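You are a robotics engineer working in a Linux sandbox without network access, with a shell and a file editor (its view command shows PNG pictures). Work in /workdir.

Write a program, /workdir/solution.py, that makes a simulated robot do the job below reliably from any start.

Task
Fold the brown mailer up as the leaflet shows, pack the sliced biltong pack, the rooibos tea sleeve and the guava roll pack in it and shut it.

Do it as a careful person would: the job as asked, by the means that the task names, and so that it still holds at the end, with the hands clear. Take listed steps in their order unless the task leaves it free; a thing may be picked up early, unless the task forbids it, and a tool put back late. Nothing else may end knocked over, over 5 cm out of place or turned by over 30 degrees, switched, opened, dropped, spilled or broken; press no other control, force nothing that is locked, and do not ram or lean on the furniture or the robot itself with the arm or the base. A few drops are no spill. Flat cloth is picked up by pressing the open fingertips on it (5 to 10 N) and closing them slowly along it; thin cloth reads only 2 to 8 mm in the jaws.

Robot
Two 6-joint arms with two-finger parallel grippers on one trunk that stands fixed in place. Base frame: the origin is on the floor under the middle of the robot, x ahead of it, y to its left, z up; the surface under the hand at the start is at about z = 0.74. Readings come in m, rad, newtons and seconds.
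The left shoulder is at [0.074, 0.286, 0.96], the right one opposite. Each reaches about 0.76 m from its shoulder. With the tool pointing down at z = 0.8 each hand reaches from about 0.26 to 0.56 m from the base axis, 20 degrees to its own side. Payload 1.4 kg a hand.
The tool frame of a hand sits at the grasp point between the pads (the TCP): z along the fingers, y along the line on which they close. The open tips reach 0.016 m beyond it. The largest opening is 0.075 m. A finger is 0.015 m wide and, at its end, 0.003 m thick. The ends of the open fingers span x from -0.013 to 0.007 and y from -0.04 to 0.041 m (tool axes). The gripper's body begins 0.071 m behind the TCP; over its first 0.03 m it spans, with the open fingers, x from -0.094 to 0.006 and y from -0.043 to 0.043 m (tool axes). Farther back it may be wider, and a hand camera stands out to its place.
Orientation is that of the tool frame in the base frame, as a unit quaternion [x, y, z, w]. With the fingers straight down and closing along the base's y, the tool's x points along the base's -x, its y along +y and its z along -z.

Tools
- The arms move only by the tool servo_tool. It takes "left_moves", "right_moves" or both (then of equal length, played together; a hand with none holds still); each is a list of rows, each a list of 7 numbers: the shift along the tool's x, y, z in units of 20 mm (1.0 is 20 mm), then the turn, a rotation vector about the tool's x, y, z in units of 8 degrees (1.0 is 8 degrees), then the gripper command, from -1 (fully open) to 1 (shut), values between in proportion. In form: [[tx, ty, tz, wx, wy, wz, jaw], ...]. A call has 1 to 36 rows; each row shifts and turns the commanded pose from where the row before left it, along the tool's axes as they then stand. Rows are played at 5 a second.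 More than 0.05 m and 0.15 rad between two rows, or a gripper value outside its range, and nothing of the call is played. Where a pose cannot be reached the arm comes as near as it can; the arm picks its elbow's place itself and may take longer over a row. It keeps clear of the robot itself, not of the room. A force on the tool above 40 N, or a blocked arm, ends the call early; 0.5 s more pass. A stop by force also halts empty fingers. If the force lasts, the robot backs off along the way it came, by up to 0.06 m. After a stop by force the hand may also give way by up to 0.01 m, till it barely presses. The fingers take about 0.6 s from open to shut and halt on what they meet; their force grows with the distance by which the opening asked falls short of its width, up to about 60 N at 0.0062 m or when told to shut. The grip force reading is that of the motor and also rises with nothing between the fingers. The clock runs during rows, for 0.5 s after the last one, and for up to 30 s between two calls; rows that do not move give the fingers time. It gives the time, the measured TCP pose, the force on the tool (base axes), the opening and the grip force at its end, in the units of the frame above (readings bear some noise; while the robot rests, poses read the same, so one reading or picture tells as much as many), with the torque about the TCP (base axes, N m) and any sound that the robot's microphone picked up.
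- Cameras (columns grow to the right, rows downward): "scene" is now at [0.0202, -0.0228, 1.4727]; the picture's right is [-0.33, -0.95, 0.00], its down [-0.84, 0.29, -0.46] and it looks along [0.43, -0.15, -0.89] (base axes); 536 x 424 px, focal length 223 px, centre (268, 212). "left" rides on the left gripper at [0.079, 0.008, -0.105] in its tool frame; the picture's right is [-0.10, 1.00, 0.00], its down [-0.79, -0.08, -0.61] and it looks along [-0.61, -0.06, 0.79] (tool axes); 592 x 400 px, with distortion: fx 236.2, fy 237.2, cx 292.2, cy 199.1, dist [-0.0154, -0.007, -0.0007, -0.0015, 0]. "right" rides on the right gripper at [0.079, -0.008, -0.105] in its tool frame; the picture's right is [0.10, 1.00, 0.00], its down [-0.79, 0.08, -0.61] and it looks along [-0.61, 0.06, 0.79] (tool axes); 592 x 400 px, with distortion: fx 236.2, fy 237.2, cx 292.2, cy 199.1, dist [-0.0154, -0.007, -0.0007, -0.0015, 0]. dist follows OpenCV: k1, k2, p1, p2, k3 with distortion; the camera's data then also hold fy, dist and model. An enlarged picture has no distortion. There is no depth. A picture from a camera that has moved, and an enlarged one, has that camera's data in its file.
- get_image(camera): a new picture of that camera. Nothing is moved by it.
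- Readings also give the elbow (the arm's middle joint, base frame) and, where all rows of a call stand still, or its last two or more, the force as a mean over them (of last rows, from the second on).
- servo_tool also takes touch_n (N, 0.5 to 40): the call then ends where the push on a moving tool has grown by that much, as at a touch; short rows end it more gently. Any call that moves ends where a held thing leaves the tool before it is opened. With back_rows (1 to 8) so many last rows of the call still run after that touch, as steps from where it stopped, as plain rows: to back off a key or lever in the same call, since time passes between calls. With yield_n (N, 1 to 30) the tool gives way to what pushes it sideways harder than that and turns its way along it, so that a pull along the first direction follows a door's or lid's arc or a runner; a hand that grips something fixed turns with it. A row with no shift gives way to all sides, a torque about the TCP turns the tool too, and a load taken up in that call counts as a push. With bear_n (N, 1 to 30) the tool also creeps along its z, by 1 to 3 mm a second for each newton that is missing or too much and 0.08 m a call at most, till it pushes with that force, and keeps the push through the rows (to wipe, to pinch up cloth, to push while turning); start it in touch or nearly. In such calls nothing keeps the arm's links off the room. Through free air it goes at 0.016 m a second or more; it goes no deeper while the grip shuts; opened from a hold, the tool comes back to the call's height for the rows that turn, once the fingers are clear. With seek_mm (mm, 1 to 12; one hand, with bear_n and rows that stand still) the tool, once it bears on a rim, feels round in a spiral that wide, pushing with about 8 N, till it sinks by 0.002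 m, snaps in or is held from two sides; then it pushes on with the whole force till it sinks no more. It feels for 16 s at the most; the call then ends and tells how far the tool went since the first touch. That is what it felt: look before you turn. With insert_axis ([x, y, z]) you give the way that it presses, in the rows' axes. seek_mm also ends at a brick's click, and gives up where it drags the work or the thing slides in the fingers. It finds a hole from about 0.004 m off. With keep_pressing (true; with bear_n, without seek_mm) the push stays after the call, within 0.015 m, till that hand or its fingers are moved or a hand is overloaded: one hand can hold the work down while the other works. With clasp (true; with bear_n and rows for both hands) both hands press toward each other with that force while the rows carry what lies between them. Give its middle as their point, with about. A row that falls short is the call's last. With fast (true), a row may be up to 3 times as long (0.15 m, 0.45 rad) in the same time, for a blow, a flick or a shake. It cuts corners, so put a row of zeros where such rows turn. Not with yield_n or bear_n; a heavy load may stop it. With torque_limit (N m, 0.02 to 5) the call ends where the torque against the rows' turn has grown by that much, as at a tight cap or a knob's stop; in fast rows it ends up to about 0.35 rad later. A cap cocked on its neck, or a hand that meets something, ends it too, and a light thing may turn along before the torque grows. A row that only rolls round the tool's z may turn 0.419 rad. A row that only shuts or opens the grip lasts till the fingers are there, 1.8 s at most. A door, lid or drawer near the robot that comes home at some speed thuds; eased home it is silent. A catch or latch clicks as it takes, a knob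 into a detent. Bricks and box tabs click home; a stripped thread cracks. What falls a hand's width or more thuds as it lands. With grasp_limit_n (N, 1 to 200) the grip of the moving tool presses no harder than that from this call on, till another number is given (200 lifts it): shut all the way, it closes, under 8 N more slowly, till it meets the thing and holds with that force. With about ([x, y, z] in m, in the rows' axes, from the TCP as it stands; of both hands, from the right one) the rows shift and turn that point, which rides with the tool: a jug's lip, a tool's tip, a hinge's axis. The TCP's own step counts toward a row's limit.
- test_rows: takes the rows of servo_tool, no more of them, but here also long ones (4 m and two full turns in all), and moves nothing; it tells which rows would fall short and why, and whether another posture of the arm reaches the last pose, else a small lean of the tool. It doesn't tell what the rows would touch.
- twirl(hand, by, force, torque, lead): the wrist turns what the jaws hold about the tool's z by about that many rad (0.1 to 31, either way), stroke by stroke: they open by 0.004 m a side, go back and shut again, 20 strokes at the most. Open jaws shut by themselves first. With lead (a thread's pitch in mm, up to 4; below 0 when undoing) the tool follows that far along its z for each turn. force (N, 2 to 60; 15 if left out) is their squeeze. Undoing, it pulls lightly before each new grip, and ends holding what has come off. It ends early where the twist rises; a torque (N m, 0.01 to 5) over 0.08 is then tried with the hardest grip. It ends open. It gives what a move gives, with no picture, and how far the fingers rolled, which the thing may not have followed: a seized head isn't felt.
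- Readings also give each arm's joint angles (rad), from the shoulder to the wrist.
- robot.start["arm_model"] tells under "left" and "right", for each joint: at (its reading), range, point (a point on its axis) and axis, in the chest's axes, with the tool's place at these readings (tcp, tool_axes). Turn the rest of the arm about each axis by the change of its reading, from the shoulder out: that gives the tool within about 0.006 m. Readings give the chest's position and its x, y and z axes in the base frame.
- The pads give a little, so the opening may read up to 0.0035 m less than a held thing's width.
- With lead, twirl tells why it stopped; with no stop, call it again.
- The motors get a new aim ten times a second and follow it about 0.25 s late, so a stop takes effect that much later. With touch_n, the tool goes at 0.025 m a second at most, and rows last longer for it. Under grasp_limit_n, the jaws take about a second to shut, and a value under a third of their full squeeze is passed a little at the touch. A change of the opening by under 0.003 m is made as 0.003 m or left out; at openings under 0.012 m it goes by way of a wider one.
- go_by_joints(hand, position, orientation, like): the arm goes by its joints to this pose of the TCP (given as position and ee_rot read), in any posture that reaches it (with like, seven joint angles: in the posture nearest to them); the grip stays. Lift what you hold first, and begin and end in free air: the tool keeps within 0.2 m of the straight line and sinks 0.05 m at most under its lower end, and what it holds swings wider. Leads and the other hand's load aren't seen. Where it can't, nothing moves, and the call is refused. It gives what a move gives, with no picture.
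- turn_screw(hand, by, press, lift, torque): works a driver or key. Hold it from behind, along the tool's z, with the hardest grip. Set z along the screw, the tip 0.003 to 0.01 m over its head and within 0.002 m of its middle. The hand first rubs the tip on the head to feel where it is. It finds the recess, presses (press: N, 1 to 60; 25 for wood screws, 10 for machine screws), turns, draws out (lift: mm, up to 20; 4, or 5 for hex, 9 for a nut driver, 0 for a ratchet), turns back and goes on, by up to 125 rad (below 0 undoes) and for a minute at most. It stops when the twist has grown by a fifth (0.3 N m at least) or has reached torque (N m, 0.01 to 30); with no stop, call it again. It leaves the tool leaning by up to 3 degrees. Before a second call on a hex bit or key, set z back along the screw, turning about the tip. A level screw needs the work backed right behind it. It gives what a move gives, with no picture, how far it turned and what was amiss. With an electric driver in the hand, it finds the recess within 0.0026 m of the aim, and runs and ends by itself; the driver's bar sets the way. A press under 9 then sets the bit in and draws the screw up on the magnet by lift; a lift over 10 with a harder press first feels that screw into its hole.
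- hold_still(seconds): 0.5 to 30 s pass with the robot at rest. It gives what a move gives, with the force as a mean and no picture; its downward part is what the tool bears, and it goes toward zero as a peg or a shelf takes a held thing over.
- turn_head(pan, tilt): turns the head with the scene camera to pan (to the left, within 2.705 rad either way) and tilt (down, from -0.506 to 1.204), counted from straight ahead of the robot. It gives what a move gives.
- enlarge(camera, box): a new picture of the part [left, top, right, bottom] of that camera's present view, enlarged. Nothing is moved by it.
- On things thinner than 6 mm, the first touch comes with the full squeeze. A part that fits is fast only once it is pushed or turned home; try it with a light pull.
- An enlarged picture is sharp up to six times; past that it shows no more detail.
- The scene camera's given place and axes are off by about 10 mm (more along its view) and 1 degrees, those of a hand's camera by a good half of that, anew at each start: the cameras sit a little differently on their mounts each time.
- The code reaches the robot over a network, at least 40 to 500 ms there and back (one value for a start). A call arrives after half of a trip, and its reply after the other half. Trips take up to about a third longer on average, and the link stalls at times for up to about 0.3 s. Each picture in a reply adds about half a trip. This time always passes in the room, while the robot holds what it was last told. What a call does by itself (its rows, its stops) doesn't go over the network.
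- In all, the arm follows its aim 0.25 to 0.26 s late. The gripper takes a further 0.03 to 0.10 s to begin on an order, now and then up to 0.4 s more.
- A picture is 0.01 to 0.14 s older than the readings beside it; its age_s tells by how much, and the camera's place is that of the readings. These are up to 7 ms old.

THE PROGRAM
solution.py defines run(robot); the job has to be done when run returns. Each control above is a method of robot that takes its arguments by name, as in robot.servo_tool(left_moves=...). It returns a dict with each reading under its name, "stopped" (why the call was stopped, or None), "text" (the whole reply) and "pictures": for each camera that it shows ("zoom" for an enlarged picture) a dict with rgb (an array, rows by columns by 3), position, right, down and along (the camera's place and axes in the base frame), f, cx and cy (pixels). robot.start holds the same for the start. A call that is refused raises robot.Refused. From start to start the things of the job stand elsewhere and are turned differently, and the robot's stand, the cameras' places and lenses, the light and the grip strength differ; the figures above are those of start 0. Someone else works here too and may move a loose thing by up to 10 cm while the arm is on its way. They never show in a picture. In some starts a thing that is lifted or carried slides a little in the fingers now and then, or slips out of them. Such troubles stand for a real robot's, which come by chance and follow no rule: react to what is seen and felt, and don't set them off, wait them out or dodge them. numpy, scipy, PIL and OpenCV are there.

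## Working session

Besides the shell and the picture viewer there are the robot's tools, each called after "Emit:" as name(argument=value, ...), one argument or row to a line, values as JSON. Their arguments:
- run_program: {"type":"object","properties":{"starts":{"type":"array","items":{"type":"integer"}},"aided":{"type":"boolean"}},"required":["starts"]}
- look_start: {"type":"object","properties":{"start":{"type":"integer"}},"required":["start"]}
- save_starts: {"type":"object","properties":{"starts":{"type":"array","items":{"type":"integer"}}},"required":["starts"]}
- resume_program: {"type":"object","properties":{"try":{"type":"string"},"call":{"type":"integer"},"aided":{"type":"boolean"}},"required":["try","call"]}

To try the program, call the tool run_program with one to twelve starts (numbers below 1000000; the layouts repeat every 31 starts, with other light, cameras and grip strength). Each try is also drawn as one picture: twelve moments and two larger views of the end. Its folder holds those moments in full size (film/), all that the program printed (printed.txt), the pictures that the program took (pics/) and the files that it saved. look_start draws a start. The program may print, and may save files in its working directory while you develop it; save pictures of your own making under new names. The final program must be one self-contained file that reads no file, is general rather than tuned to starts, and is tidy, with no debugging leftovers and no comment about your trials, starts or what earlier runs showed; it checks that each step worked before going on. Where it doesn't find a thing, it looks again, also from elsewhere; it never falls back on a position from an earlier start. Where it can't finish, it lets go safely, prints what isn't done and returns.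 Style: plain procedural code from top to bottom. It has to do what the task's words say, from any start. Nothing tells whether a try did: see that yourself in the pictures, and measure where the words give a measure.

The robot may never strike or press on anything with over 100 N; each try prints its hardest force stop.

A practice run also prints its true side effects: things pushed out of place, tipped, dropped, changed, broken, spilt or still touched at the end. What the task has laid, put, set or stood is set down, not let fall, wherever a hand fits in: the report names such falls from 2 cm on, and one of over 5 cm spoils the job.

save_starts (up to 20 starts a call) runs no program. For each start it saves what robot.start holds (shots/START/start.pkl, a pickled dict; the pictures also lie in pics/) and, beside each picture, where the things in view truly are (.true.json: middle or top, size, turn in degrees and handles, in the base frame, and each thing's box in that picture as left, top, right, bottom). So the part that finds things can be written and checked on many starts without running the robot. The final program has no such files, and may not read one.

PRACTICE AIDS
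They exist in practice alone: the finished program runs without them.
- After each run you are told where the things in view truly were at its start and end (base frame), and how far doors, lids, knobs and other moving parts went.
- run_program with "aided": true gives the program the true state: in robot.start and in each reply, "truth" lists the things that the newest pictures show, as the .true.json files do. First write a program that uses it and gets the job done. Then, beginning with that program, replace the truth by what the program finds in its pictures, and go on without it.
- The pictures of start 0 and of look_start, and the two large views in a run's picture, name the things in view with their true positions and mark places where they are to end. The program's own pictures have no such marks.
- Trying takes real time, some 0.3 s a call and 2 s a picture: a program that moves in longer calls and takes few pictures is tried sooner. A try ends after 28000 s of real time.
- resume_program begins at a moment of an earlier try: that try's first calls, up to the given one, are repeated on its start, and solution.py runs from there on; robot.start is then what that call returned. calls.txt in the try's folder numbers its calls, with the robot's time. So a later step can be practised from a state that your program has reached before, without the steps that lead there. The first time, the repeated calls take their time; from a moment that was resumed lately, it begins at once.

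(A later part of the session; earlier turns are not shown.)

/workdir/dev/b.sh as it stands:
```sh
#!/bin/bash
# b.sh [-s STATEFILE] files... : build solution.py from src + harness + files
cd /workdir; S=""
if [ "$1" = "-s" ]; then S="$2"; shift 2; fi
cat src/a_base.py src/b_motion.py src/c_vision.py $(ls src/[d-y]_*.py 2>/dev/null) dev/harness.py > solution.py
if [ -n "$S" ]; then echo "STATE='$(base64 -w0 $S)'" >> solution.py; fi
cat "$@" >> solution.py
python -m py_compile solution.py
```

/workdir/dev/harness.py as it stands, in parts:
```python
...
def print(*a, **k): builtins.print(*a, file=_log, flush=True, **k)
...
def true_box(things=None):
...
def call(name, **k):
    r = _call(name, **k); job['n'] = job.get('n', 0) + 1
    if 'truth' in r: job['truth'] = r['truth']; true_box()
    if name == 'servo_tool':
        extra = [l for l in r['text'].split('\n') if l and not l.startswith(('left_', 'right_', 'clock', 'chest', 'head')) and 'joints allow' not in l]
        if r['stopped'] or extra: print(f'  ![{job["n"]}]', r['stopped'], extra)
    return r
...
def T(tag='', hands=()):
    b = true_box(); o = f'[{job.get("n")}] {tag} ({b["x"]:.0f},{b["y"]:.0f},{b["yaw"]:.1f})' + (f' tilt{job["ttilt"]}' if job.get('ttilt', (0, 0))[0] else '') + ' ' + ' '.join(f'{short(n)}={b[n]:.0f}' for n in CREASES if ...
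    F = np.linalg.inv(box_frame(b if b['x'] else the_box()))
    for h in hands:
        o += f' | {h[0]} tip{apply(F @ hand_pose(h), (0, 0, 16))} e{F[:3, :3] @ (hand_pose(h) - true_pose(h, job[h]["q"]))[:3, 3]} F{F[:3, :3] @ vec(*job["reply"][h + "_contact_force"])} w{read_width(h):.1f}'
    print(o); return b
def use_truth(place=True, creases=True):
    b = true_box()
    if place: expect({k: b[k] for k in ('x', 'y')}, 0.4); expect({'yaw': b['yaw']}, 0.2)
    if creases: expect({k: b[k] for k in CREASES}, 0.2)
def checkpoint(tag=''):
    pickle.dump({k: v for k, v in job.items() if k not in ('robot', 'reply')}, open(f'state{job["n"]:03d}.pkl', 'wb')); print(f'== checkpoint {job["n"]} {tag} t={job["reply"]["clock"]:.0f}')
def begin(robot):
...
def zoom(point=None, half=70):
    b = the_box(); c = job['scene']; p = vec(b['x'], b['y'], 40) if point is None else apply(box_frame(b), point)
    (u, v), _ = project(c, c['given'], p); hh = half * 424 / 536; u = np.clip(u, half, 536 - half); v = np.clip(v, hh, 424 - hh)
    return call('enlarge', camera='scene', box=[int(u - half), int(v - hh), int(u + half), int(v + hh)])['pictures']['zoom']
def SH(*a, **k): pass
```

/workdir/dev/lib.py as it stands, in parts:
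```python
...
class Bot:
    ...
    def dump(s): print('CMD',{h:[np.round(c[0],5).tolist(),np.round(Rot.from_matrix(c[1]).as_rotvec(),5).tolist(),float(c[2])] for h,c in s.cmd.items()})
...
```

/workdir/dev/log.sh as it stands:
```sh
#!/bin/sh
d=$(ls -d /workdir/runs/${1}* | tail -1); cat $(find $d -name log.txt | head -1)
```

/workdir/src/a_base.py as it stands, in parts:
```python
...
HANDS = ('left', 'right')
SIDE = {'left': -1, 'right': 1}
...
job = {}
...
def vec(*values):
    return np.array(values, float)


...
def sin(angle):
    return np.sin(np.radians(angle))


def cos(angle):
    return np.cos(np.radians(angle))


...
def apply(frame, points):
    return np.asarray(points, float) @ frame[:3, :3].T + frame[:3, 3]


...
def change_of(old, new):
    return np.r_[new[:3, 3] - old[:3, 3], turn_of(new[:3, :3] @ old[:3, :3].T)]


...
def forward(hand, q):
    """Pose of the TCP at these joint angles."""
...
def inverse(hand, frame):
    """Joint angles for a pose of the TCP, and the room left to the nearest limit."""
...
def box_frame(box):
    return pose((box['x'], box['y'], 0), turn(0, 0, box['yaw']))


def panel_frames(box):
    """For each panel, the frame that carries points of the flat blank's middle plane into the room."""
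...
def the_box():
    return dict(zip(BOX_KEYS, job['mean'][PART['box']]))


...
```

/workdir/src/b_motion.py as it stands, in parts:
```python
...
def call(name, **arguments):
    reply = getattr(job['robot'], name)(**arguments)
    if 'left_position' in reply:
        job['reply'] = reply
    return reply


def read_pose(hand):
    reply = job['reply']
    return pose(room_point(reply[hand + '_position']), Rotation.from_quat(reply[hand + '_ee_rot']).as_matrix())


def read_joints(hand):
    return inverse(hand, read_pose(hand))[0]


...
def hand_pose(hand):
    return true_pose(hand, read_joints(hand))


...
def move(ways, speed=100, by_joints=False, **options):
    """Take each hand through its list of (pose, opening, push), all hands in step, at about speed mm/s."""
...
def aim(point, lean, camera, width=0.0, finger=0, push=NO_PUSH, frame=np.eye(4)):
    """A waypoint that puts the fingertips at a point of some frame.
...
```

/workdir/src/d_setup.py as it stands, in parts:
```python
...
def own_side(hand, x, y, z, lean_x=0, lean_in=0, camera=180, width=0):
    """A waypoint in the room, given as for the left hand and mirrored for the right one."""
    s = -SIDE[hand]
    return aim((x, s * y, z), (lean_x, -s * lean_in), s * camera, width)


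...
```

View /workdir/pics/m.png

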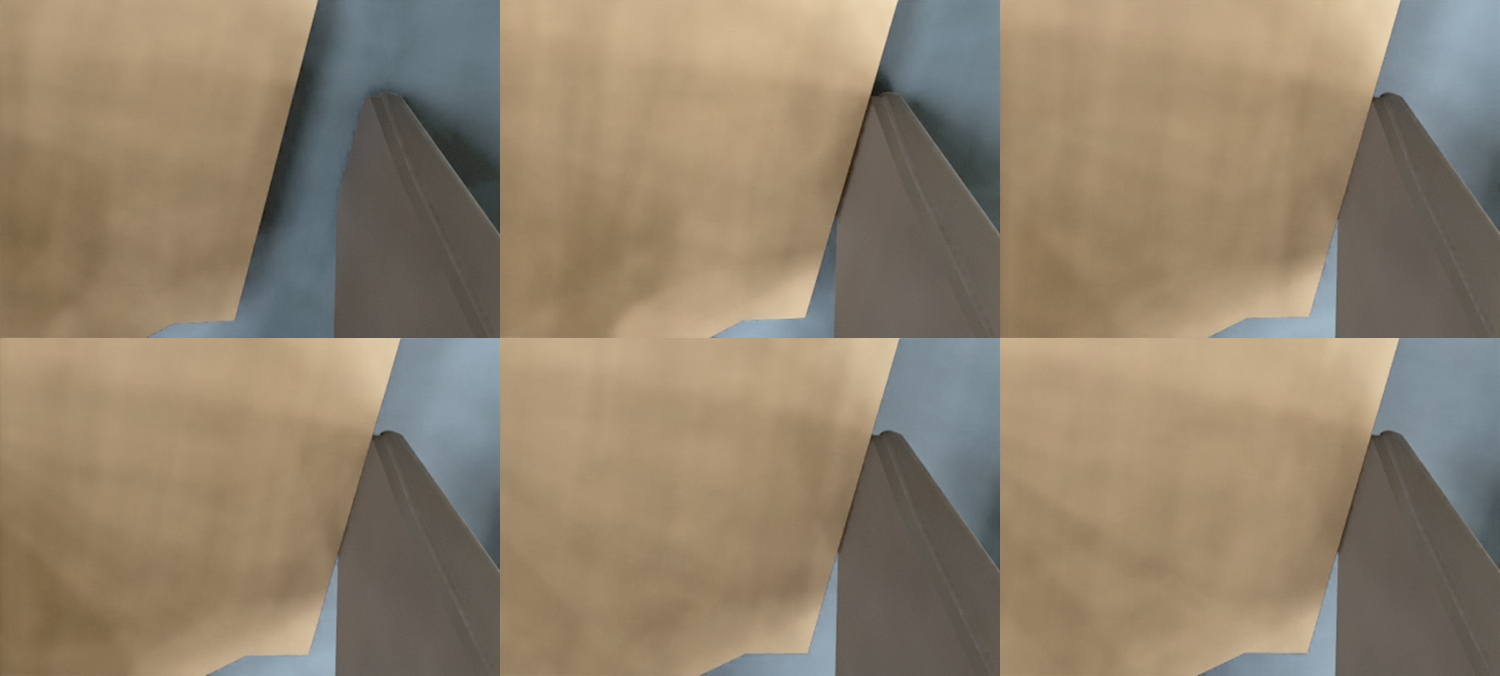

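```bash
cd /workdir; for r in 010 011 012; do echo "--- $r"; f=$(find runs/${r}* -name 'log.txt' | head -1); [ -z "$f" ] && f=$(ls runs/${r}*/printed.txt); cut -c1-210 $f | head -32; done; cat dev/e5.py | head -40
```

```text
--- 010
[4] hold l: p[440.2  68.  752. ] e[ 0.2 -2.  22. ] r[-1.9  0.3  0.1] F[-4.4  2.7  7.3] w0.0 r: p[ 329.  -299.2  881.3] e[-1.   0.8  1.3] r[-0.2 -0.3 -0.2] F[-0.5  0.9  1. ] w0.0
[5] down r: p[254.5 -85.  756.2] e[5.  0.  7.2] r[-0.3 -0.8  1.4] F[ 2.8 -0.9  3.6] w0.0
[6] in r: p[276.2 -86.8 753.1] e[-1.3 -1.8  1.1] r[-0.  -0.4  0.1] F[-0.6 -1.   0.4] w0.0
   T  [0.406, -0.017, 0.741] -89.0 t0 
[7] up r: p[291.4 -89.2 796.9] e[-3.1 -4.2 -5.7] r[-0.9  0.1 -0. ] F[-0.5  0.4 -1.7] w0.0
   T  [0.406, -0.017, 0.741] -89.0 t0 
[9] up r: p[301.9 -87.7 801.3] e[-2.6 -2.7 -3.7] r[-0.4 -0.1 -0. ] F[-0.6 -0.7 -0.8] w0.0
   T  [0.406, -0.017, 0.741] -89.0 t0 
[10] 70 r: p[319.9 -84.8 808. ] e[-1.3  0.2  1.1] r[ 0.3 -0.8 -0.1] F[-2.1 -1.4  1.2] w0.0
   T  [0.406, -0.017, 0.741] -89.0 t0 
   T rel [0.406, -0.017, 0.741] -89.0 t0 
   T rel+2 [0.406, -0.017, 0.741] -89.0 t0 
[14] 90 r: p[336.9 -83.  809. ] e[-2.1  2.  -1. ] r[ 0.1 -0.6 -0.1] F[-1.7 -1.6  0.7] w0.0
   T  [0.406, -0.017, 0.741] -89.0 t0 
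   T rel [0.406, -0.017, 0.741] -89.0 t0 
   T rel+2 [0.406, -0.017, 0.741] -89.0 t0 
[18] 110 r: p[352.6 -85.4 809.1] e[-4.2 -0.4  2.2] r[-0.1 -0.5 -0.1] F[-3.  -2.2  0.3] w0.0
   T  [0.406, -0.017, 0.741] -89.0 t0 
   T rel [0.406, -0.017, 0.741] -89.0 t0 
   T rel+2 [0.406, -0.017, 0.741] -89.0 t0 
[22] 130 r: p[368.6 -87.2 797.3] e[-3.9 -2.2 -0.6] r[-0.7  0.1 -0.1] F[-2.1 -1.7  1. ] w0.0
   T  [0.406, -0.017, 0.741] -89.0 t0 
   T rel [0.406, -0.017, 0.741] -89.0 t0 
   T rel+2 [0.406, -0.017, 0.741] -89.0 t0 
[27] 150 r: p[380.4 -86.7 786. ] e[-3.7 -1.7  2. ] r[-0.5 -0.  -0.1] F[-3.  -1.9  1.7] w0.0
   T  [0.406, -0.017, 0.741] -89.0 t0 
   T rel [0.406, -0.017, 0.741] -89.0 t0 
   T rel+2 [0.406, -0.017, 0.741] -89.0 t0 
   T rel+10 [0.407, -0.017, 0.741] -89.0 t0 
CMD {'left': [[0.44, 0.07, 0.73], [-0.03766, -2.92168, 0.92098], 0.0], 'right': [[0.28453, -0.085, 0.78004], [-1.69906, 2.28359, -0.29959], 0.0]}
--- 011
[4] hold l: p[439.8  67.2 752.3] e[-0.2 -2.8 22.3] r[-1.8 -0.  -0.1] F[-2.6  2.4  6.7] w0.0 r: p[ 329.9 -299.   881.3] e[-0.1  1.   1.3] r[-0.3 -0.2 -0.1] F[-0.3  0.9  1. ] w0.0
[6] down r: p[250.5 -85.5 783.5] e[ 1.  -0.5  3.5] r[ 0.4 -0.1 -0.2] F[0.5 0.  0.9] w0.0
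[8] down r: p[255.  -84.8 752.8] e[5.5 0.2 7.8] r[-0.9 -0.7  1.8] F[ 2.3 -0.2  4.2] w0.0
[10] in r: p[259.9 -87.2 748.1] e[-17.6  -2.2   1.1] r[-0.6  2.7  0.6] F[-7.5  0.1  6.8] w0.0
   T  [0.407, -0.018, 0.741] -89.0 t0 
[12] in r: p[283.  -87.7 749.5] e[-6.5 -2.7  0.5] r[ 0.3  1.2 -0.3] F[-1.6 -1.1  2.1] w0.0
   T  [0.407, -0.018, 0.741] -89.0 t0 
[14] up r: p[301.6 -86.6 795.4] e[-5.  -1.6 -5.1] r[-0.4  0.6 -0.1] F[-1.1  0.  -1.5] w0.0
   T  [0.407, -0.018, 0.741] -89.0 t0 
[16] up r: p[310.3 -87.3 800.6] e[-4.2 -2.3 -4.4] r[-0.6  0.3 -0.1] F[-0.7  0.2 -0.7] w0.0
   T  [0.407, -0.018, 0.741] -89.0 t0 
--- 012
[4] hold l: p[440.   67.2 752.3] e[ 0.  -2.8 22.3] r[-1.8  0.  -0. ] F[-3.1  2.4  6.1] w0.0 r: p[ 329.  -299.2  881.3] e[-1.   0.8  1.3] r[-0.2 -0.3 -0.2] F[-0.4  0.9  1. ] w0.0
[5] down r: p[266.8 -85.4 747.1] e[-0.7 -0.4  4.1] r[ 0.4  0.2 -0.1] F[-1.4 -0.6  4.6] w0.0
[6] in r: p[268.7 -83.5 748.5] e[-28.8   1.5   4.5] r[0.3 5.3 1. ] F[-11.1  -0.4  12.3] w0.0
   T  [0.407, -0.018, 0.741] -89.0 t0 
[8] up r: p[307.  -87.4 788.2] e[-4.1 -2.4 -6.7] r[-0.4  0.8 -0. ] F[ 0.2  0.5 -1.1] w0.0
   T  [0.409, -0.019, 0.741] -88.0 t0 
[10] up r: p[320.6 -86.8 794.1] e[-1.9 -1.8 -3.9] r[-0.1  0.1 -0. ] F[-1.1 -1.4 -0.7] w0.0
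   T  [0.409, -0.019, 0.741] -88.0 t0 
def part(b,n): return [t for t in b.r['truth'] if t['name']==('brown mailer '+n).strip()][0]
def run(robot):
    b=Bot(robot)
    b.move(left=(V(0.33,0.2,0.88),DOWN,0.0),right=(V(0.33,-0.3,0.88),DOWN,0.0),step=0.04)
    b.call('turn_head',pan=0,tilt=1.1); b.scene=b.call('get_image',camera='scene')['pictures']['scene']
    c=V(0,0,0.016)
    if part(b,'')['centre'][0]<0.36:
        RL=frame(V(0,-0.7,-1),V(-1,0,0))
        b.move(left=[(V(0.43,0.03,0.80),RL,0.0),(V(0.43,0.03,0.73),RL,0.0)],step=0.03); b.show('hold')
        R=rx(20)@DOWN; hy=-0.107; L=0.057; name='right back ear'
        def at(y,z): return (V(0.43,y,z)-R@c,R,0.0)
        def arc(ph,r): return at(hy-r*cs(ph),0.743+r*sn(ph))
        b.move(right=[at(hy-L-0.012,0.78),at(hy-L-0.012,0.734)],step=0.025); b.show('down',['right'])
        b.move(right=at(hy-L+0.018,0.737),step=0.005); b.show('in',['right']); truth(b)
        b.move(right=[at(hy-L+0.02,0.752),arc(35,0.045),arc(55,0.043)],step=0.005); b.show('up',['right']); truth(b)
        b.zoom(V(0.43,-0.1,0.76),60); rr=0.042; away=at(hy-0.07,0.765); back=at(hy-0.05,0.76)
    else:
        RL=frame(V(-0.2,-0.7,-1),V(-1,0,0))
        b.move(left=[(V(0.44,0.0,0.80),RL,0.0),(V(0.44,0.0,0.73),RL,0.0)],step=0.03); b.show('hold')
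        R=ry(-20)@rx(15)@frame(V(0,0,-1),V(0,-1,0)); y=-0.055; hx=0.3445-0.012; name='front wall'
        def at(x,z): return (V(x+0.013,y,z-0.007)-R@c,R,0.0)
        def arc(ph,r): return at(hx-r*cs(ph),0.743+r*sn(ph))
        b.move(right=[at(0.262,0.80),at(0.262,0.735)],step=0.025,turn=8); b.show('down',['right'])
        snap(b,'right')
        b.move(left=[(V(0.41,0.0,0.728),RL,0.0)],step=0.006); b.show('drag'); truth(b)
        snap(b,'right')
        b.move(right=[at(0.272,0.74),at(0.275,0.755),arc(27,0.06),arc(47,0.06)],step=0.005); b.show('up',['right']); truth(b)
        snap(b,'right'); rr=0.052; away=at(0.265,0.775); back=at(0.285,0.765)
    if part(b,name)['now']<20: return
    for ph in (70,90,110,130,150):
        b.move(right=[arc(a,rr) for a in range(70,ph+1,20)],step=0.02); b.show(f'{ph}',['right']); truth(b)
        b.move(right=[arc(a,rr) for a in range(ph,60,-20)]+[away],step=0.02); truth(b,tag='rel')
        b.call('hold_still',seconds=2); truth(b,tag='rel+2')
        b.move(right=[back],step=0.02)
    b.call('hold_still',seconds=10); truth(b,tag='rel+10')
    snap(b,'right')
    b.dump()
```

```bash
cd /workdir; for r in 013_start29 014_start29 014_start21 016 017 ; do echo "--- $r"; f=$(find runs/${r}* -name 'log.txt' | head -1); [ -z "$f" ] && f=$(ls runs/${r}*/printed.txt); cut -c1-150 $f | head -26; done; cat dev/e7.py | head -32
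```

```text
--- 013_start29
[4] hold l: p[441.7   0.5 753.3] e[ 1.7  0.5 23.3] r[-1.8  0.   0.1] F[-3.1  3.1  5.4] w0.0 r: p[ 329.  -299.2  881.3] e[-1.   0.8  1.3] r[-0.2 -0.3 -
[5] down r: p[269.8 -59.4 745.9] e[ 0.1 -0.3  3.4] r[ 0.2  0.2 -0.4] F[-0.2 -0.2  1.7] w0.0
[7] drag l: p[434.1  -7.1 752.8] e[24.1 -7.1 24.8] r[-4.8 -3.3  1. ] F[6.  1.7 6. ] w0.0 r: p[269.7 -59.3 745.9] e[-0.  -0.2  3.4] r[ 0.2  0.2 -0.4] F
   T  [0.401, -0.026, 0.741] -88.0 t0 
[9] up r: p[296.3 -62.9 789.1] e[-3.  -3.8 -5.3] r[-0.7  0.4 -0.3] F[-0.9 -0.1 -2.1] w0.0
   T  [0.4, -0.026, 0.741] -88.0 t0 
--- 014_start29
[32]  l: p[407.9  63.  760.4] e[ 2.9 -3.  15.4] r[-0.9 -0.6  0.6] F[-2.   0.8  6.2] w0.0
   T  [0.405, -0.014, 0.741] -89.0 t0 
[34]  l: p[407.7  62.5 759.3] e[ 2.7 -3.5 39.3] r[-0.7 -0.5  0.5] F[-2.1  0.8 14.5] w0.0
   T  [0.405, -0.014, 0.741] -89.0 t0 
[36]  l: p[405.2  61.1 759.7] e[25.2 -4.9 39.7] r[-0.9 -4.8  0.5] F[ 2.4  0.3 15.8] w0.0
   T  [0.405, -0.014, 0.741] -89.0 t0 
[38]  l: p[408.1  63.6 759. ] e[ 3.1 -2.4 39. ] r[ 0.5 -1.9  0.4] F[-3.6  1.4 14.6] w0.0
   T  [0.405, -0.014, 0.741] -89.0 t0 
[40]  l: p[408.7  66.7 759.3] e[  3.7 -24.3  39.3] r[-3.4 -1.5  0.3] F[-0.2 -3.4 16.9] w0.0
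   T  [0.405, -0.014, 0.741] -89.0 t0 
[42]  l: p[407.4  59.6 759.5] e[ 2.4 18.6 39.5] r[3.3 0.5 0.6] F[-2.7  5.2 14.2] w0.0
   T  [0.406, -0.014, 0.741] -89.0 t0 
[44]  l: p[408.6  63.2 759.5] e[ 3.6 -2.8 39.5] r[ 1.  -1.2  0.4] F[ 1.5 -1.5 15.8] w0.0
   T  [0.406, -0.014, 0.741] -89.0 t0 
[46]  l: p[402.4  68.2 781.9] e[-2.6  2.2 -8.1] r[1.  0.6 0.3] F[-0.8  0.5 -1.3] w0.0
   T  [0.405, -0.014, 0.741] -89.0 t0 
[75]  r: p[408.4 -91.1 756.2] e[ 3.4  2.9 11.2] r[ 0.7 -0.7 -0.4] F[-1.9 -1.5  2.5] w0.0
   T  [0.405, -0.014, 0.741] -89.0 t0 
[77]  r: p[408.6 -91.8 756.1] e[ 3.6  2.2 36.1] r[ 0.4 -0.9 -0.4] F[-3.8 -1.1 14.5] w0.0
   T  [0.405, -0.014, 0.741] -89.0 t0 
[79]  r: p[405.8 -92.1 753.7] e[25.8  1.9 33.7] r[-0.  -5.2  0.2] F[ 1.  -0.5 16.9] w0.0
   T  [0.405, -0.014, 0.741] -89.0 t0 
[81]  r: p[409.1 -92.2 755.6] e[ 4.1  1.8 35.6] r[-1.3 -2.1  0.2] F[-5.3 -2.1 14.4] w0.0
   T  [0.406, -0.014, 0.741] -89.0 t0 
[83]  r: p[409.4 -94.6 754.8] e[ 4.4 24.4 34.8] r[ 3.2 -1.9  0.1] F[-2.1  4.7 17.1] w0.0
   T  [0.406, -0.014, 0.741] -89.0 t0 
--- 014_start21
[32]  l: p[356.1  27.9 759.4] e[ 2.1 -3.1 14.4] r[-1.2 -0.4  0.7] F[-1.3  0.5  7. ] w0.0
   T  [0.354, -0.049, 0.741] -76.0 t0 
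[34]  l: p[356.3  27.7 758.1] e[ 2.3 -3.3 38.1] r[-0.8 -0.2  0.5] F[-4.   2.2 16. ] w0.0
   T  [0.354, -0.049, 0.741] -76.0 t0 
[36]  l: p[353.1  26.4 758.2] e[24.1 -4.6 38.2] r[-0.6 -4.4  0.2] F[ 2.  -0.3 16.6] w0.0
   T  [0.354, -0.049, 0.741] -76.0 t0 
[38]  l: p[356.2  28.  757.9] e[ 2.2 -3.  37.9] r[ 0.6 -1.8 -0. ] F[-4.3  1.6 16.4] w0.0
   T  [0.354, -0.049, 0.741] -76.0 t0 
[40]  l: p[357.6  30.8 758.3] e[  3.6 -25.2  38.3] r[-3.6 -1.6  0.1] F[-1.1 -5.2 17.9] w0.0
   T  [0.354, -0.049, 0.741] -76.0 t0 
[42]  l: p[354.6  24.3 758.2] e[ 0.6 18.3 38.2] r[ 3.7 -0.   0.1] F[-3.5  5.8 13.4] w0.0
   T  [0.354, -0.049, 0.741] -76.0 t0 
[44]  l: p[356.1  27.5 757.8] e[ 2.1 -3.5 37.8] r[ 1.2 -1.5  0.1] F[-1.1 -1.2 16.6] w0.0
   T  [0.354, -0.049, 0.741] -76.0 t0 
[46]  l: p[351.6  34.2 785. ] e[-2.4  3.2 -5. ] r[1.  0.2 0.3] F[ 1.2 -2.1 -1.6] w0.0
   T  [0.354, -0.049, 0.741] -76.0 t0 
[75]  r: p[ 357.3 -127.   757.6] e[ 3.3  2.  12.6] r[ 0.8 -0.3 -0.5] F[-0.5  0.4  7.4] w0.0
   T  [0.354, -0.049, 0.741] -76.0 t0 
[77]  r: p[ 357.2 -127.7  755.9] e[ 3.2  1.3 35.9] r[ 0.3 -0.6 -0.5] F[-4.2 -1.4 20.6] w0.0
   T  [0.354, -0.049, 0.741] -76.0 t0 
[79]  r: p[ 354.2 -125.4  755.6] e[25.2  3.6 35.6] r[-0.4 -4.8 -0.2] F[ 1.2  2.1 22.7] w0.0
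   T  [0.354, -0.049, 0.741] -76.0 t0 
[81]  r: p[ 356.8 -127.4  755.5] e[ 2.8  1.6 35.5] r[-1.2 -1.4 -0.1] F[-4.3  0.1 19.3] w0.0
   T  [0.354, -0.049, 0.741] -76.0 t0 
[83]  r: p[ 358.5 -130.6  756.2] e[ 4.5 23.4 36.2] r[ 3.  -0.6 -0.1] F[-2.3  5.1 21.4] w0.0
   T  [0.354, -0.049, 0.741] -76.0 t0 
--- 016
[4] hold l: p[342.7  70.2 758. ] e[ 4.7  0.2 23. ] r[-0.4 -0.8  0.2] F[-0.2  4.5 13.8] w0.0 r: p[ 331.1 -298.1  883.9] e[1.1 1.9 3.9] r[ 0.1 -0.9  0.1
in [0.0, -0.0, -0.0] [0.338, -0.006, 0.741] -90.0 [-0.9, -1.5, 1.2] 13.4
up [3.9, 2.9, 2.6] [0.338, -0.006, 0.741] -90.0 [-1.2, -2.8, 0.0] 16.8
25 [0.3, -0.1, -0.0] [0.338, -0.006, 0.741] -90.0 [-2.6, 1.9, 0.9] 19.9
60 [0.3, -0.1, -0.0] [0.338, -0.006, 0.741] -90.0 [2.5, -0.9, -1.2] 23.0
--- 017
[4] hold l: p[343.1  70.2 757.8] e[ 5.1  0.2 22.8] r[-0.6 -0.2  0.3] F[-1.   5.2 13.5] w0.0 r: p[ 331.3 -297.7  884. ] e[1.3 2.3 4. ] r[ 0.1 -0.8 -0. 
in [-0.0, -0.0, -0.0] [0.338, -0.005, 0.741] -90.0 [-1.5, -3.4, 2.3] 13.8
up 15 [2.5, 1.6, 1.4] [0.338, -0.005, 0.741] -90.0 [0.2, -4.9, -0.7] 16.0
up 30 [4.4, 5.3, 5.0] [0.338, -0.005, 0.741] -90.0 [0.6, -3.3, -0.8] 17.8
up 45 [4.7, 10.5, 10.2] [0.338, -0.005, 0.741] -90.0 [0.5, -5.6, -0.9] 19.6
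up 60 [4.1, 16.9, 15.0] [0.338, -0.005, 0.741] -90.0 [0.7, -5.4, 1.0] 21.6
up 75 [-0.0, 33.4, 17.4] [0.338, -0.005, 0.741] -90.0 [0.4, -5.6, 3.2] 23.7
free [0.0, 11.0, 2.4] [0.338, -0.005, 0.741] -90.0 [-0.4, 0.4, -1.3] 25.9
  rel+3 [0.0, 11.0, 2.4] [0.338, -0.005, 0.741] -90.0 [0.4, -0.1, -1.0] 29.7
def run(robot):
    b=Bot(robot)
    b.move(left=(V(0.33,0.2,0.88),DOWN,0.0),right=(V(0.33,-0.3,0.88),DOWN,0.06),step=0.04)
    b.call('turn_head',pan=0,tilt=1.1); b.scene=b.call('get_image',camera='scene')['pictures']['scene']
    RL=frame(V(0,-0.35,-1),V(-1,0,0))
    b.move(left=[(V(0.338,0.07,0.80),RL,0.0),(V(0.338,0.07,0.735),RL,0.0)]); b.show('hold')
    hy=-0.185; ye=-0.2615
    def at(y,z,th,w): R=rx(th)@DOWN; return (V(0.338,y,z)-R@V(0,-w/2,0.016),R,w)
    def arc(ph,r,th,w=0.): return at(hy-r*cs(ph),0.743+r*sn(ph),th,w)
    def T(tag):
        t={t['name']:t for t in b.r['truth']}
        a=[t['brown mailer right '+n]['now'] for n in ('outer wall','wall top','inner wall') if 'brown mailer right '+n in t]
        print(tag,a,t['brown mailer']['centre'],t['brown mailer']['yaw'],b.r['right_contact_force'],b.r['clock']); return sum(a)
    b.move(right=[at(ye-0.012,0.78,12,0.06),at(ye-0.012,0.734,12,0.06)],step=0.01)
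    b.move(right=at(ye+0.022,0.737,12,0.06),step=0.003); T('in')
    for a in (15,30,45,60,75):
        b.move(right=[arc(a,0.052+a*0.0001,12,0.06)],step=0.003); T(f'up {a}')
    b.zoom(V(0.338,-0.2,0.78),50)
    b.move(right=[arc(75,0.11,12,0.06)],step=0.012); T('free')
    b.call('hold_still',seconds=3); a=T('  rel+3')
    b.zoom(V(0.338,-0.2,0.78),50)
    if a<20: return
    b.move(right=[arc(45,0.12,40,0.0),arc(15,0.11,65,0.0),arc(10,0.06,70,0.0)],step=0.02); a=T('under')
    for ph in (60,90,120,150):
        b.move(right=[arc(a,0.058,70 if a<=90 else 70-(a-90)*0.5) for a in range(30,ph+1,15)],step=0.012); T(f'push {ph}')
        b.call('hold_still',seconds=1); T('  held')
        b.move(right=[arc(a,0.058,70 if a<=90 else 70-(a-90)*0.5) for a in range(ph,29,-15)]+[arc(12,0.058,72)],step=0.012); T('  rel')
        b.call('hold_still',seconds=3); T('  rel+3')
    b.call('hold_still',seconds=15); T('  rel+18')
    b.zoom(V(0.338,-0.2,0.78),50)
    b.dump()
```

```bash
cd /workdir; for r in 015 018 020 ; do echo "--- $r"; f=$(find runs/${r}* -name 'log.txt' | head -1); [ -z "$f" ] && f=$(ls runs/${r}*/printed.txt); cut -c1-170 $f | head -22; done; grep -l "front" runs/0*/printed.txt; ls runs/014_start29; sed -n 1,20p dev/e8.py | cut -c1-200
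```

```text
--- 015
[4] hold l: p[342.7  70.2 758. ] e[ 4.7  0.2 23. ] r[-0.4 -0.8  0.2] F[-0.2  4.5 13.8] w0.0 r: p[ 331.1 -298.1  883.9] e[1.1 1.9 3.9] r[ 0.1 -0.9  0.1] F[0.7 0.5 1.1] w0.
in [0.0, -0.0, -0.0] [0.338, -0.006, 0.741] -90.0 [1.5, -5.0, 4.2] 13.2
up [-0.0, 0.7, 0.9] [0.338, -0.006, 0.741] -90.0 [0.0, -1.0, -0.7] 16.2
50 [-0.0, 0.7, 0.9] [0.338, -0.006, 0.741] -90.0 [0.2, -1.0, -1.1] 20.0
push 60 [-0.0, 0.7, 0.9] [0.338, -0.006, 0.741] -90.0 [0.9, -1.7, -1.8] 21.4
  held [-0.0, 0.7, 0.9] [0.338, -0.006, 0.741] -90.0 [2.2, -0.9, -1.5] 23.2
  rel [-0.0, 0.7, 0.9] [0.338, -0.006, 0.741] -90.0 [-1.2, 2.0, 1.0] 25.0
  rel+3 [-0.0, 0.7, 0.9] [0.338, -0.006, 0.741] -90.0 [-1.3, 1.8, 1.3] 28.8
push 75 [-0.0, 0.7, 0.8] [0.338, -0.006, 0.741] -90.0 [1.4, -1.7, -1.2] 30.6
  held [-0.0, 0.7, 0.8] [0.338, -0.006, 0.741] -90.0 [1.8, -1.0, -0.8] 32.4
  rel [-0.0, 0.7, 0.8] [0.338, -0.006, 0.741] -90.0 [-0.7, 1.9, 0.9] 34.6
  rel+3 [-0.0, 0.7, 0.8] [0.338, -0.006, 0.741] -90.0 [-0.9, 0.4, 0.1] 38.4
push 90 [-0.0, 0.7, 0.8] [0.338, -0.006, 0.741] -90.0 [2.2, -0.7, -0.9] 40.7
  held [-0.0, 0.7, 0.8] [0.338, -0.006, 0.741] -90.0 [1.1, -0.4, -2.0] 42.5
  rel [-0.0, 0.7, 0.8] [0.338, -0.006, 0.741] -90.0 [-2.9, 1.5, 0.7] 45.1
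  rel+3 [-0.0, 0.7, 0.8] [0.338, -0.006, 0.741] -90.0 [-1.5, 1.6, 2.0] 48.9
push 105 [-0.0, 0.7, 0.8] [0.338, -0.006, 0.741] -90.0 [1.3, -0.3, -1.7] 51.5
  held [-0.0, 0.7, 0.8] [0.338, -0.007, 0.741] -90.0 [2.1, -1.0, -1.2] 53.3
  rel [-0.0, 0.7, 0.8] [0.338, -0.007, 0.741] -90.0 [-1.5, 1.0, 1.3] 56.3
  rel+3 [-0.0, 0.7, 0.8] [0.338, -0.007, 0.741] -90.0 [-0.4, 1.1, 0.6] 60.1
push 120 [-0.0, 0.7, 0.8] [0.338, -0.007, 0.741] -90.0 [0.7, -0.3, -1.5] 63.1
  held [-0.0, 0.7, 0.8] [0.338, -0.007, 0.741] -90.0 [0.2, -0.2, -1.1] 64.9
--- 018
low [0.0, 11.0, 2.4] [0.338, -0.006, 0.741] -90.0 [-0.4, -0.1, 2.0] 33.1
under [0.5, 12.9, 4.2] [0.338, -0.006, 0.741] -90.0 [2.1, -0.5, -1.9] 34.7
push 45 [10.6, 20.4, 7.8] [0.338, -0.006, 0.741] -90.0 [1.0, -2.1, -2.3] 37.0
  rel [2.7, 16.2, 6.0] [0.338, -0.006, 0.741] -90.0 [0.7, -1.6, -1.8] 38.9
push 60 [14.6, 24.4, 9.8] [0.338, -0.006, 0.741] -90.0 [1.5, -2.7, -2.0] 40.9
  rel [2.7, 16.3, 6.1] [0.338, -0.006, 0.741] -90.0 [1.1, -2.2, -1.8] 42.9
push 75 [21.7, 25.5, 10.5] [0.338, -0.006, 0.741] -90.0 [2.1, -3.0, -2.1] 45.2
  rel [6.8, 14.2, 5.0] [0.338, -0.006, 0.741] -90.0 [0.8, -1.8, -1.1] 47.5
push 90 [30.0, 22.9, 8.9] [0.338, -0.006, 0.741] -90.0 [0.2, -1.9, -1.0] 50.5
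  rel [11.0, 14.2, 5.0] [0.338, -0.006, 0.741] -90.0 [1.9, -1.7, -0.6] 52.9
push 105 [38.3, 18.6, 6.0] [0.338, -0.006, 0.741] -90.0 [1.6, -3.6, -1.3] 56.2
  rel [15.5, 14.2, 5.0] [0.338, -0.006, 0.741] -90.0 [1.9, -1.4, -3.0] 59.0
push 120 [43.5, 18.4, 6.9] [0.338, -0.006, 0.741] -90.0 [3.0, -3.8, -0.3] 62.6
  rel [18.3, 14.2, 4.6] [0.338, -0.007, 0.741] -90.0 [1.3, -2.7, -2.2] 65.8
push 135 [39.8, 31.1, 10.3] [0.338, -0.007, 0.741] -90.0 [0.2, -9.0, 7.5] 69.8
  rel [19.6, 14.2, 4.7] [0.338, -0.007, 0.741] -90.0 [2.1, -2.3, -1.5] 73.4
push 150 [28.2, 56.0, 11.6] [0.338, -0.007, 0.741] -90.0 [0.4, -11.0, 6.9] 77.8
  rel [20.0, 26.1, 4.6] [0.338, -0.007, 0.741] -90.0 [0.7, -0.9, -0.8] 81.8
push 165 [15.0, 85.2, 8.8] [0.338, -0.006, 0.741] -90.0 [-0.1, -10.5, 4.7] 86.6
  rel [20.2, 42.1, 4.7] [0.338, -0.007, 0.741] -90.0 [2.3, -1.5, -1.6] 91.0
  rel+15 [20.1, 42.1, 4.7] [0.338, -0.007, 0.741] -90.0 [0.6, -1.1, -0.8] 106.8
CMD {'left': [[0.343, 0.0697, 0.7578], [-0.01256, 3.09052, -0.55278], 0.0], 'right': [[0.338, -0.24965, 0.76244], [0.0, 2.7207, 1.5708], 0.0]}
--- 020
[24] above (405,-14,-88.6) 
[25] down (405,-14,-88.6)  | l tip[-7.8 39.8  2.1] e[-2.5 -2.  -0.7] F[-0.8 -1.8 10.4] w0.0 | r tip[  37.8 -123.     4.8] e[ 2.4 -3.8 -0.2] F[ 1.3 -1.4  6.7] w45.0
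[26] in (406,-14,-88.6)  | r tip[ 34.7 -95.6  12.3] e[-0.6 15.6  7. ] F[-1.3  0.8 -0.4] w45.0
[27] lift 10 (406,-14,-88.6)  | r tip[ 33.9 -90.2  26.4] e[-1.5 19.7  8.7] F[ 0.8 -0.5 -1.4] w45.0
runs/003_start0/printed.txt
runs/005_start20/printed.txt
runs/020_start29/printed.txt
cal.pkl
calls.txt
film
film.png
log.txt
pics
printed.txt
solution.py
zoom.pkl
def run(robot):
    hy=-0.182; ye=-0.2615
    def at(y,z,th,w): R=rx(th)@DOWN; return (V(0.338,y,z)-R@V(0,-w/2,0.016),R,w)
    def arc(ph,r,th,w=0.): return at(hy-r*cs(ph),0.743+r*sn(ph),th,w)
    b=Bot(robot); b.cmd['right']=list(at(-0.185-0.11*cs(75),0.743+0.11*sn(75),12,0.06))
    b.scene=b.call('get_image',camera='scene')['pictures']['scene']
    def T(tag):
        t={t['name']:t for t in b.r['truth']}
        a=[t['brown mailer right '+n]['now'] for n in ('outer wall','wall top','inner wall') if 'brown mailer right '+n in t]
        print(tag,a,t['brown mailer']['centre'],t['brown mailer']['yaw'],b.r['right_contact_force'],b.r['clock']); return sum(a)
    b.move(right=[arc(45,0.12,40,0.0),arc(15,0.11,55,0.0),at(ye-0.015,0.741,55,0)],step=0.02); a=T('low')
    b.move(right=[at(ye+0.022,0.742,55,0)],step=0.01); a=T('under')
    b.zoom(V(0.338,-0.2,0.78),50)
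    def th(a): return np.interp(a,[0,30,90,180],[55,70,60,0])
    for ph in (45,60,75,90,105,120,135,150,165):
        b.move(right=[arc(a,0.055,th(a)) for a in range(30,ph+1,15)],step=0.012); a=T(f'push {ph}')
        if a<20: return
        b.move(right=[arc(a,0.055,th(a)) for a in range(ph,29,-15)]+[arc(12,0.055,60)],step=0.015); T('  rel')
    b.call('hold_still',seconds=15); T('  rel+15')
    b.zoom(V(0.338,-0.2,0.78),50)
```

```bash
cd /workdir; sed -i 's/^STIFFNESS = .*/STIFFNESS = vec(80, 80, 80, 13, 10, 10)/' src/b_motion.py
sed -i "s/'clock', 'chest', 'head'))/'clock', 'chest', 'head', 'stops so', 'stopped in'))/" dev/harness.py
cat > dev/f1.py <<'E'
def on_panel(name, x, y, off=0.0, **angles):
    """point of a panel (flat coordinates) in the box frame, off its inner face, and the inner normal"""
    b = dict(the_box(), x=0, y=0, yaw=0, **{k.replace('_', ' '): v for k, v in angles.items()}); F = panel_frames(b)[name]
    return apply(F, (x, y, off)), F[:3, 2]
def lead(h):
    c=change_of(read_pose(h),job[h]['sent']); return f"lead {np.linalg.norm(c[:3]):.0f}mm {np.linalg.norm(c[3:]):.1f}deg dq{inverse(h,job[h]['sent'])[0]-read_joints(h)}"
def front_test():
    B = box_frame(the_box()); X = 40; w=50
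    def hold(z, f=0, s=0): return aim((X, -5, z), (15, -15), 180, push=(0, -s, -f), frame=B)
    def edge(a, gap=0., f=0., down=0., up=0.):
        p, n = on_panel('front', X, -133 - gap, -1, front=a); t = vec(0, cos(a), -sin(a))
        return aim(p + (0, 0, up), (0, 7), 0, w, 1, f * t + n * min(3, 0.25 * a) * (f>0) - vec(0, 0, down), B)
    def L(tag):
        P=np.linalg.inv(box_frame(true_box()))@hand_pose('right'); p=apply(P,(0,w/2,16)); F=B[:3,:3].T@job['reply']['right_contact_force']
        call('enlarge',camera='right',box=[280,100,420,200]); t=true_box()
        print(f"{job['n']} {tag} ({t['x']:.0f},{t['yaw']:.1f}) {job['ttilt']} tip{p} lean{np.degrees(np.arcsin(P[1,2])):.1f} a{t['front']:.1f} edge z{sin(t['front'])*71.5:.1f} F{F}",lead('right'))
    move({'left': [hold(60)], 'right': [edge(0, 8, up=60)]}, 250, by_joints=True); T('above')
    move({'left': [hold(8), hold(3, 16, 3)], 'right': [edge(0, 4, up=8), edge(0, 4, down=3)]}, 80); T('down', HANDS); print(lead('left'))
    move({'right': [edge(0, -2, 4, 3), edge(0, -2, 4), edge(2, -2, 4)]}, 25); L('first')
    move({'right': [edge(2, 4), edge(0, 4, down=3)]}, 40); L('back')
    P=7
    move({'right': [edge(0, -2, P, 3)]}, 30); L('in')
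    move({'right': [edge(0, -2, P), edge(6, -2, P)]}, 20); L('6')
    for a in (12,18,30, 45, 60): move({'right': [edge(a - 5, -2, P), edge(a, -2, P)]}, 30); L(a); P=max(4,P-1) if a>12 else P
    move({'right': [edge(60, 0, 0), edge(60, 15), edge(35, 22)]}, 80); a0 = T('free')['front']
    if a0 < 10: return
    def hold2(z, f=0, s=0): return aim((-10, 40, z), (25, -15), 180, push=(0, -s, -f), frame=B)
    move({'left':[hold(3),hold(20),hold2(20),hold2(3,16,2)]}); checkpoint()
    def press(a, f=1., back=0., up=0.):
        p, n = on_panel('front', X, -133, -1.4, front=a); b = max(a, 75)
        p = p - 16 * vec(0, -cos(b), sin(b)) + (3 + back) * vec(0, -sin(b), -cos(b)) + (0, 0, up)
        return aim(p, (np.interp(a, [0, 90, 175], [-15, -20, -30]), np.interp(a, [30, 90, 130, 175], [15, 15, 10, 5])), 0, 0, 0, f * (n * min(4,a/12) + vec(0, 1.5 * cos(min(a, 90)), 0)), B)
    move({'right': [press(a0, 0, 14, 20), press(a0, 0, 12), press(a0, 0)]}, 80); T('under', ['right']); SH()
    last = int(a0)
    for top in (90, 130, 155, 180):
        move({'right': [press(a) for a in np.linspace(last, top, 8)]}, 60); zoom((0, -40, 30), 50); T(f'push {top}', ['right']); last = top; SH()
    move({'right': [press(180, f=2.5)]}, 60); zoom((0, -40, 30), 50); T('hard', ['right'])
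    move({'right': [press(a, f=max(0, (a - 90) / 90)) for a in range(175, 60, -15)] + [press(70, 0, 5, 40)]}, 100); zoom((0, -40, 30), 50); T('released', ['right']); SH()
    checkpoint()
    for f in (18,21,24,27,30):
        ok=move({'left':[hold2(3,f,2)]*8},60); print(f,lead('left'),job['reply']['left_contact_force'])
        if not ok: break
def run(robot):
    begin(robot); use_truth(); front_test()
E
dev/b.sh -s runs/019_start29/state023.pkl dev/f1.py
```

```text
(no output)
```

Emit:
resume_program(
  try="019_start29",
  call=23,
  aided=true,
)

```text
start 29: the program ran to its end; ended at 46 s after 21 calls; force stops 0; side effects: none; picture: runs/027_start29/film.png
truly, at the start (base frame, m): brown mailer middle [0.405, -0.014, 0.741], turned -89.0 degrees; sliced biltong pack middle [0.619, 0.365, 0.748], turned -82.0 degrees; brown mailer inside top [0.409, -0.014, 0.743], turned -89.0 degrees; rooibos tea sleeve middle [0.627, -0.298, 0.749], turned 152.0 degrees; guava roll pack middle [0.371, -0.407, 0.748], turned -63.0 degrees; brown mailer left front ear middle [0.306, 0.111, 0.741], turned to -0.0 degrees (shut 90.0, open 0.0); brown mailer left outer wall middle [0.402, 0.126, 0.741], turned to 0.0 degrees (shut 90.0, open 0.0); brown mailer left wall top middle [0.401, 0.165, 0.741], turned to 0.0 degrees (shut 90.0, open 0.0); brown mailer right front ear middle [0.312, -0.144, 0.741], turned to -0.0 degrees (shut 90.0, open 0.0); brown mailer front wall middle [0.308, -0.017, 0.741], turned to 0.0 degrees (shut 90.0, open 0.0); brown mailer left inner wall middle [0.4, 0.205, 0.741], turned to 0.0 degrees (shut 90.0, open 0.0); brown mailer right outer wall middle [0.409, -0.154, 0.741], turned to -0.0 degrees (shut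 90.0, open 0.0); brown mailer right wall top middle [0.41, -0.194, 0.741], turned to 0.0 degrees (shut 90.0, open 0.0); brown mailer left back ear middle [0.499, 0.116, 0.741], turned to 0.0 degrees (shut 90.0, open 0.0); brown mailer right inner wall middle [0.411, -0.233, 0.741], turned to 0.0 degrees (shut 90.0, open 0.0); brown mailer back wall middle [0.504, -0.012, 0.741], turned to -0.0 degrees (shut 90.0, open 0.0)
truly, at the end (base frame, m): brown mailer middle [0.413, -0.016, 0.742], turned -88.0 degrees; sliced biltong pack middle [0.619, 0.365, 0.748], turned -82.0 degrees; brown mailer inside top [0.417, -0.016, 0.743], turned -88.0 degrees; rooibos tea sleeve middle [0.627, -0.298, 0.749], turned 152.0 degrees; guava roll pack middle [0.371, -0.407, 0.748], turned -63.0 degrees; brown mailer back wall middle [0.512, -0.012, 0.742], turned to -0.0 degrees (shut 90.0, open 0.0); brown mailer front wall middle [0.316, -0.02, 0.742], turned to -0.0 degrees (shut 90.0, open 0.0); brown mailer right front ear middle [0.322, -0.147, 0.742], turned to 0.0 degrees (shut 90.0, open 0.0); brown mailer left outer wall middle [0.408, 0.124, 0.742], turned to -0.0 degrees (shut 90.0, open 0.0); brown mailer left back ear middle [0.505, 0.116, 0.742], turned to 0.0 degrees (shut 90.0, open 0.0); brown mailer left front ear middle [0.312, 0.108, 0.742], turned to 0.0 degrees (shut 90.0, open 0.0); brown mailer left wall top middle [0.406, 0.164, 0.742], turned to 0.0 degrees (shut 90.0, open 0.0); brown mailer right outer wall middle [0.419, -0.156, 0.742], turned to 0.0 degrees (shut 90.0, open 0.0); brown mailer right back ear middle [0.515, -0.139, 0.742], turned to 0.0 degrees (shut 90.0, open 0.0); brown mailer lid middle [0.608, -0.008, 0.741], turned to 0.0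 degrees (shut 90.0, open 0.0); brown mailer left inner wall middle [0.405, 0.203, 0.742], turned to 0.0 degrees (shut 90.0, open 0.0)
truly, parts that move: brown mailer left front ear turns from 90 (shut) to 0 (open) degrees: -0 at the start, -0 to -0 on the way, 0 at the end; brown mailer left outer wall turns from 90 (shut) to 0 (open) degrees: 0 at the start, 0 to 0 on the way, -0 at the end; brown mailer left wall top turns from 90 (shut) to 0 (open) degrees: 0 at the start, 0 to 0 on the way, 0 at the end; brown mailer right front ear turns from 90 (shut) to 0 (open) degrees: -0 at the start, -0 to -0 on the way, 0 at the end; brown mailer front wall turns from 90 (shut) to 0 (open) degrees: 0 at the start, 0 to 0 on the way, -0 at the end; brown mailer left inner wall turns from 90 (shut) to 0 (open) degrees: 0 at the start, 0 to 0 on the way, 0 at the end; brown mailer right outer wall turns from 90 (shut) to 0 (open) degrees: -0 at the start, -0 to -0 on the way, 0 at the end; brown mailer right wall top turns from 90 (shut) to 0 (open) degrees: 0 at the start, 0 to 0 on the way, 0 at the end
```

```bash
cd /workdir; dev/log.sh 027
```

```text
  ![24] None ['left hand out of reach, approached as far as the arm can: row 3 (row 3: the arm would meet the other arm; short by 0.009 m and 0.07 rad)', 'right hand out of reach, approached as far as the arm can: row 3 (row 3: the arm would meet the other arm; short by 0.004 m and 0.07 rad)']
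[24] above (405,-14,-88.6) 
  ![25] stopped in row 4 (left hand): the arm was blocked (arm near the other arm); the commanded pose is now the measured one []
[25] down (405,-14,-88.6)  | l tip[-17.3  28.2  29.2] e[0. 0. 0.] F[ 1.8  1.7 -0.9] w0.0 | r tip[ 60.6 -70.5  21.2] e[0. 0. 0.] F[-0.9  0.8 -1.1] w49.9
lead 0mm 0.0deg dq[0. 0. 0. 0. 0. 0.]
  ![26] None ['right hand out of reach, approached as far as the arm can: row 21 (row 21: the arm would meet the other arm; short by 0.013 m and 0.035 rad)']
27 first (405,-88.6) (0, 0) tip[ 46.2 -91.7  17.2] lean16.7 a0.0 edge z0.0 F[ 0.8 -0.1  0.3] lead 28mm 37.1deg dq[  8.7   6.8 -10.7  12.7  -4.4  26.6]
29 back (406,-88.6) (0, 1) tip[  28.7 -123.9    3.9] lean11.0 a-0.0 edge z-0.0 F[ 4.  -1.6  8. ] lead 14mm 36.8deg dq[ 7.7  7.2 -8.5 13.5 -5.5 26.6]
  ![30] None ['right hand out of reach, approached as far as the arm can: row 3 (row 3: the arm would meet the other arm; short by 0.012 m and 0.035 rad)']
31 in (412,-87.9) (0, 0) tip[  31.9 -117.5    4.1] lean13.3 a-0.0 edge z-0.0 F[ 0.  -2.6  4. ] lead 33mm 36.7deg dq[  6.6   6.9 -11.8  10.2  -9.4  28.4]
33 6 (413,-87.8) (0, 1) tip[  44.  -110.5   14.4] lean15.2 a-0.0 edge z-0.0 F[-0.4 -1.1 -1.5] lead 42mm 36.4deg dq[  7.5   5.9 -12.5  10.9  -7.5  27.7]
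35 12 (413,-87.8) (0, 1) tip[  47.7 -108.5   23.3] lean15.5 a-0.0 edge z-0.0 F[ 0.3  0.2 -0.6] lead 45mm 36.3deg dq[  7.8   6.3 -12.9  10.6  -7.7  27.3]
37 18 (413,-87.8) (0, 1) tip[  48.  -107.2   28.5] lean15.7 a-0.0 edge z-0.0 F[-0.5 -0.1 -2.2] lead 46mm 36.2deg dq[  7.7   6.6 -13.3  11.   -7.   27.4]
39 30 (413,-87.8) (0, 1) tip[  52.  -107.6   37.6] lean15.0 a-0.0 edge z-0.0 F[-1.8 -0.2 -1.5] lead 48mm 36.4deg dq[  8.2   7.5 -14.9  12.5  -7.1  27. ]
41 45 (413,-87.8) (0, 1) tip[  57.3 -106.8   45. ] lean13.3 a-0.0 edge z-0.0 F[ 1.5 -3.4 -1.3] lead 50mm 36.5deg dq[  8.9   9.1 -17.   13.9  -8.1  26.1]
43 60 (413,-87.8) (0, 1) tip[  64.9 -103.3   49.3] lean11.5 a-0.0 edge z-0.0 F[-0.9 -0.7 -1.7] lead 56mm 36.5deg dq[  9.7  10.4 -19.3  15.2  -9.1  25.1]
[44] free (413,-16,-87.8) 
```

```bash
cd /workdir; cat > dev/e12.py <<'E'
def run(robot):
    begin(robot); move({h:[own_side(h,330,300,190)] for h in HANDS},250,by_joints=True)
    rng=np.random.default_rng(1); out=[]
    while len(out)<330:
        W={}; c=vec(rng.uniform(300,460),rng.uniform(-100,100),200)
        for h in HANDS:
            s=-SIDE[h]; W[h]=(c+(rng.uniform(-90,90),0,rng.uniform(-35,35)),(rng.uniform(-25,35),-s*rng.uniform(-15,45)),s*rng.uniform(25,250),rng.choice([0,0,50,75]))
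        def P(h,gap): p,l,cam,w=W[h]; return aim(p+(0,-SIDE[h]*gap,0),l,cam,w)[0]
        gaps=np.linspace(170,-40,22)
        if min(inverse(h,P(h,g))[1] for h in HANDS for g in gaps)<4 or min(inverse(h,P(h,g))[0][2] for h in HANDS for g in gaps)<45: continue
        rows={}
        for h in HANDS:
            F=job[h]['sent']; rows[h]=[]; q0=inverse(h,F)[0]; q1=inverse(h,P(h,gaps[0]))[0]
            for G in [forward(h,q0+(q1-q0)*k/4) for k in range(1,5)]+[P(h,g) for g in gaps[1:]]:
                ch=change_of(F,G); rows[h].append(np.r_[F[:3,:3].T@ch[:3]/20,F[:3,:3].T@ch[3:]/8,1-2*W[h][3]/75].tolist()); F=G
        try: r=robot.test_rows(left_moves=rows['left'],right_moves=rows['right'])
        except robot.Refused as e: r={'text':'refused '+str(e)}
        out.append((W,r['text']))
        if len(out)<3: print(r['text'][:700],list(r))
    pickle.dump(out,open('coll.pkl','wb'))
E
dev/b.sh -s runs/019_start29/state023.pkl dev/e12.py
```

```text
(no output)
```

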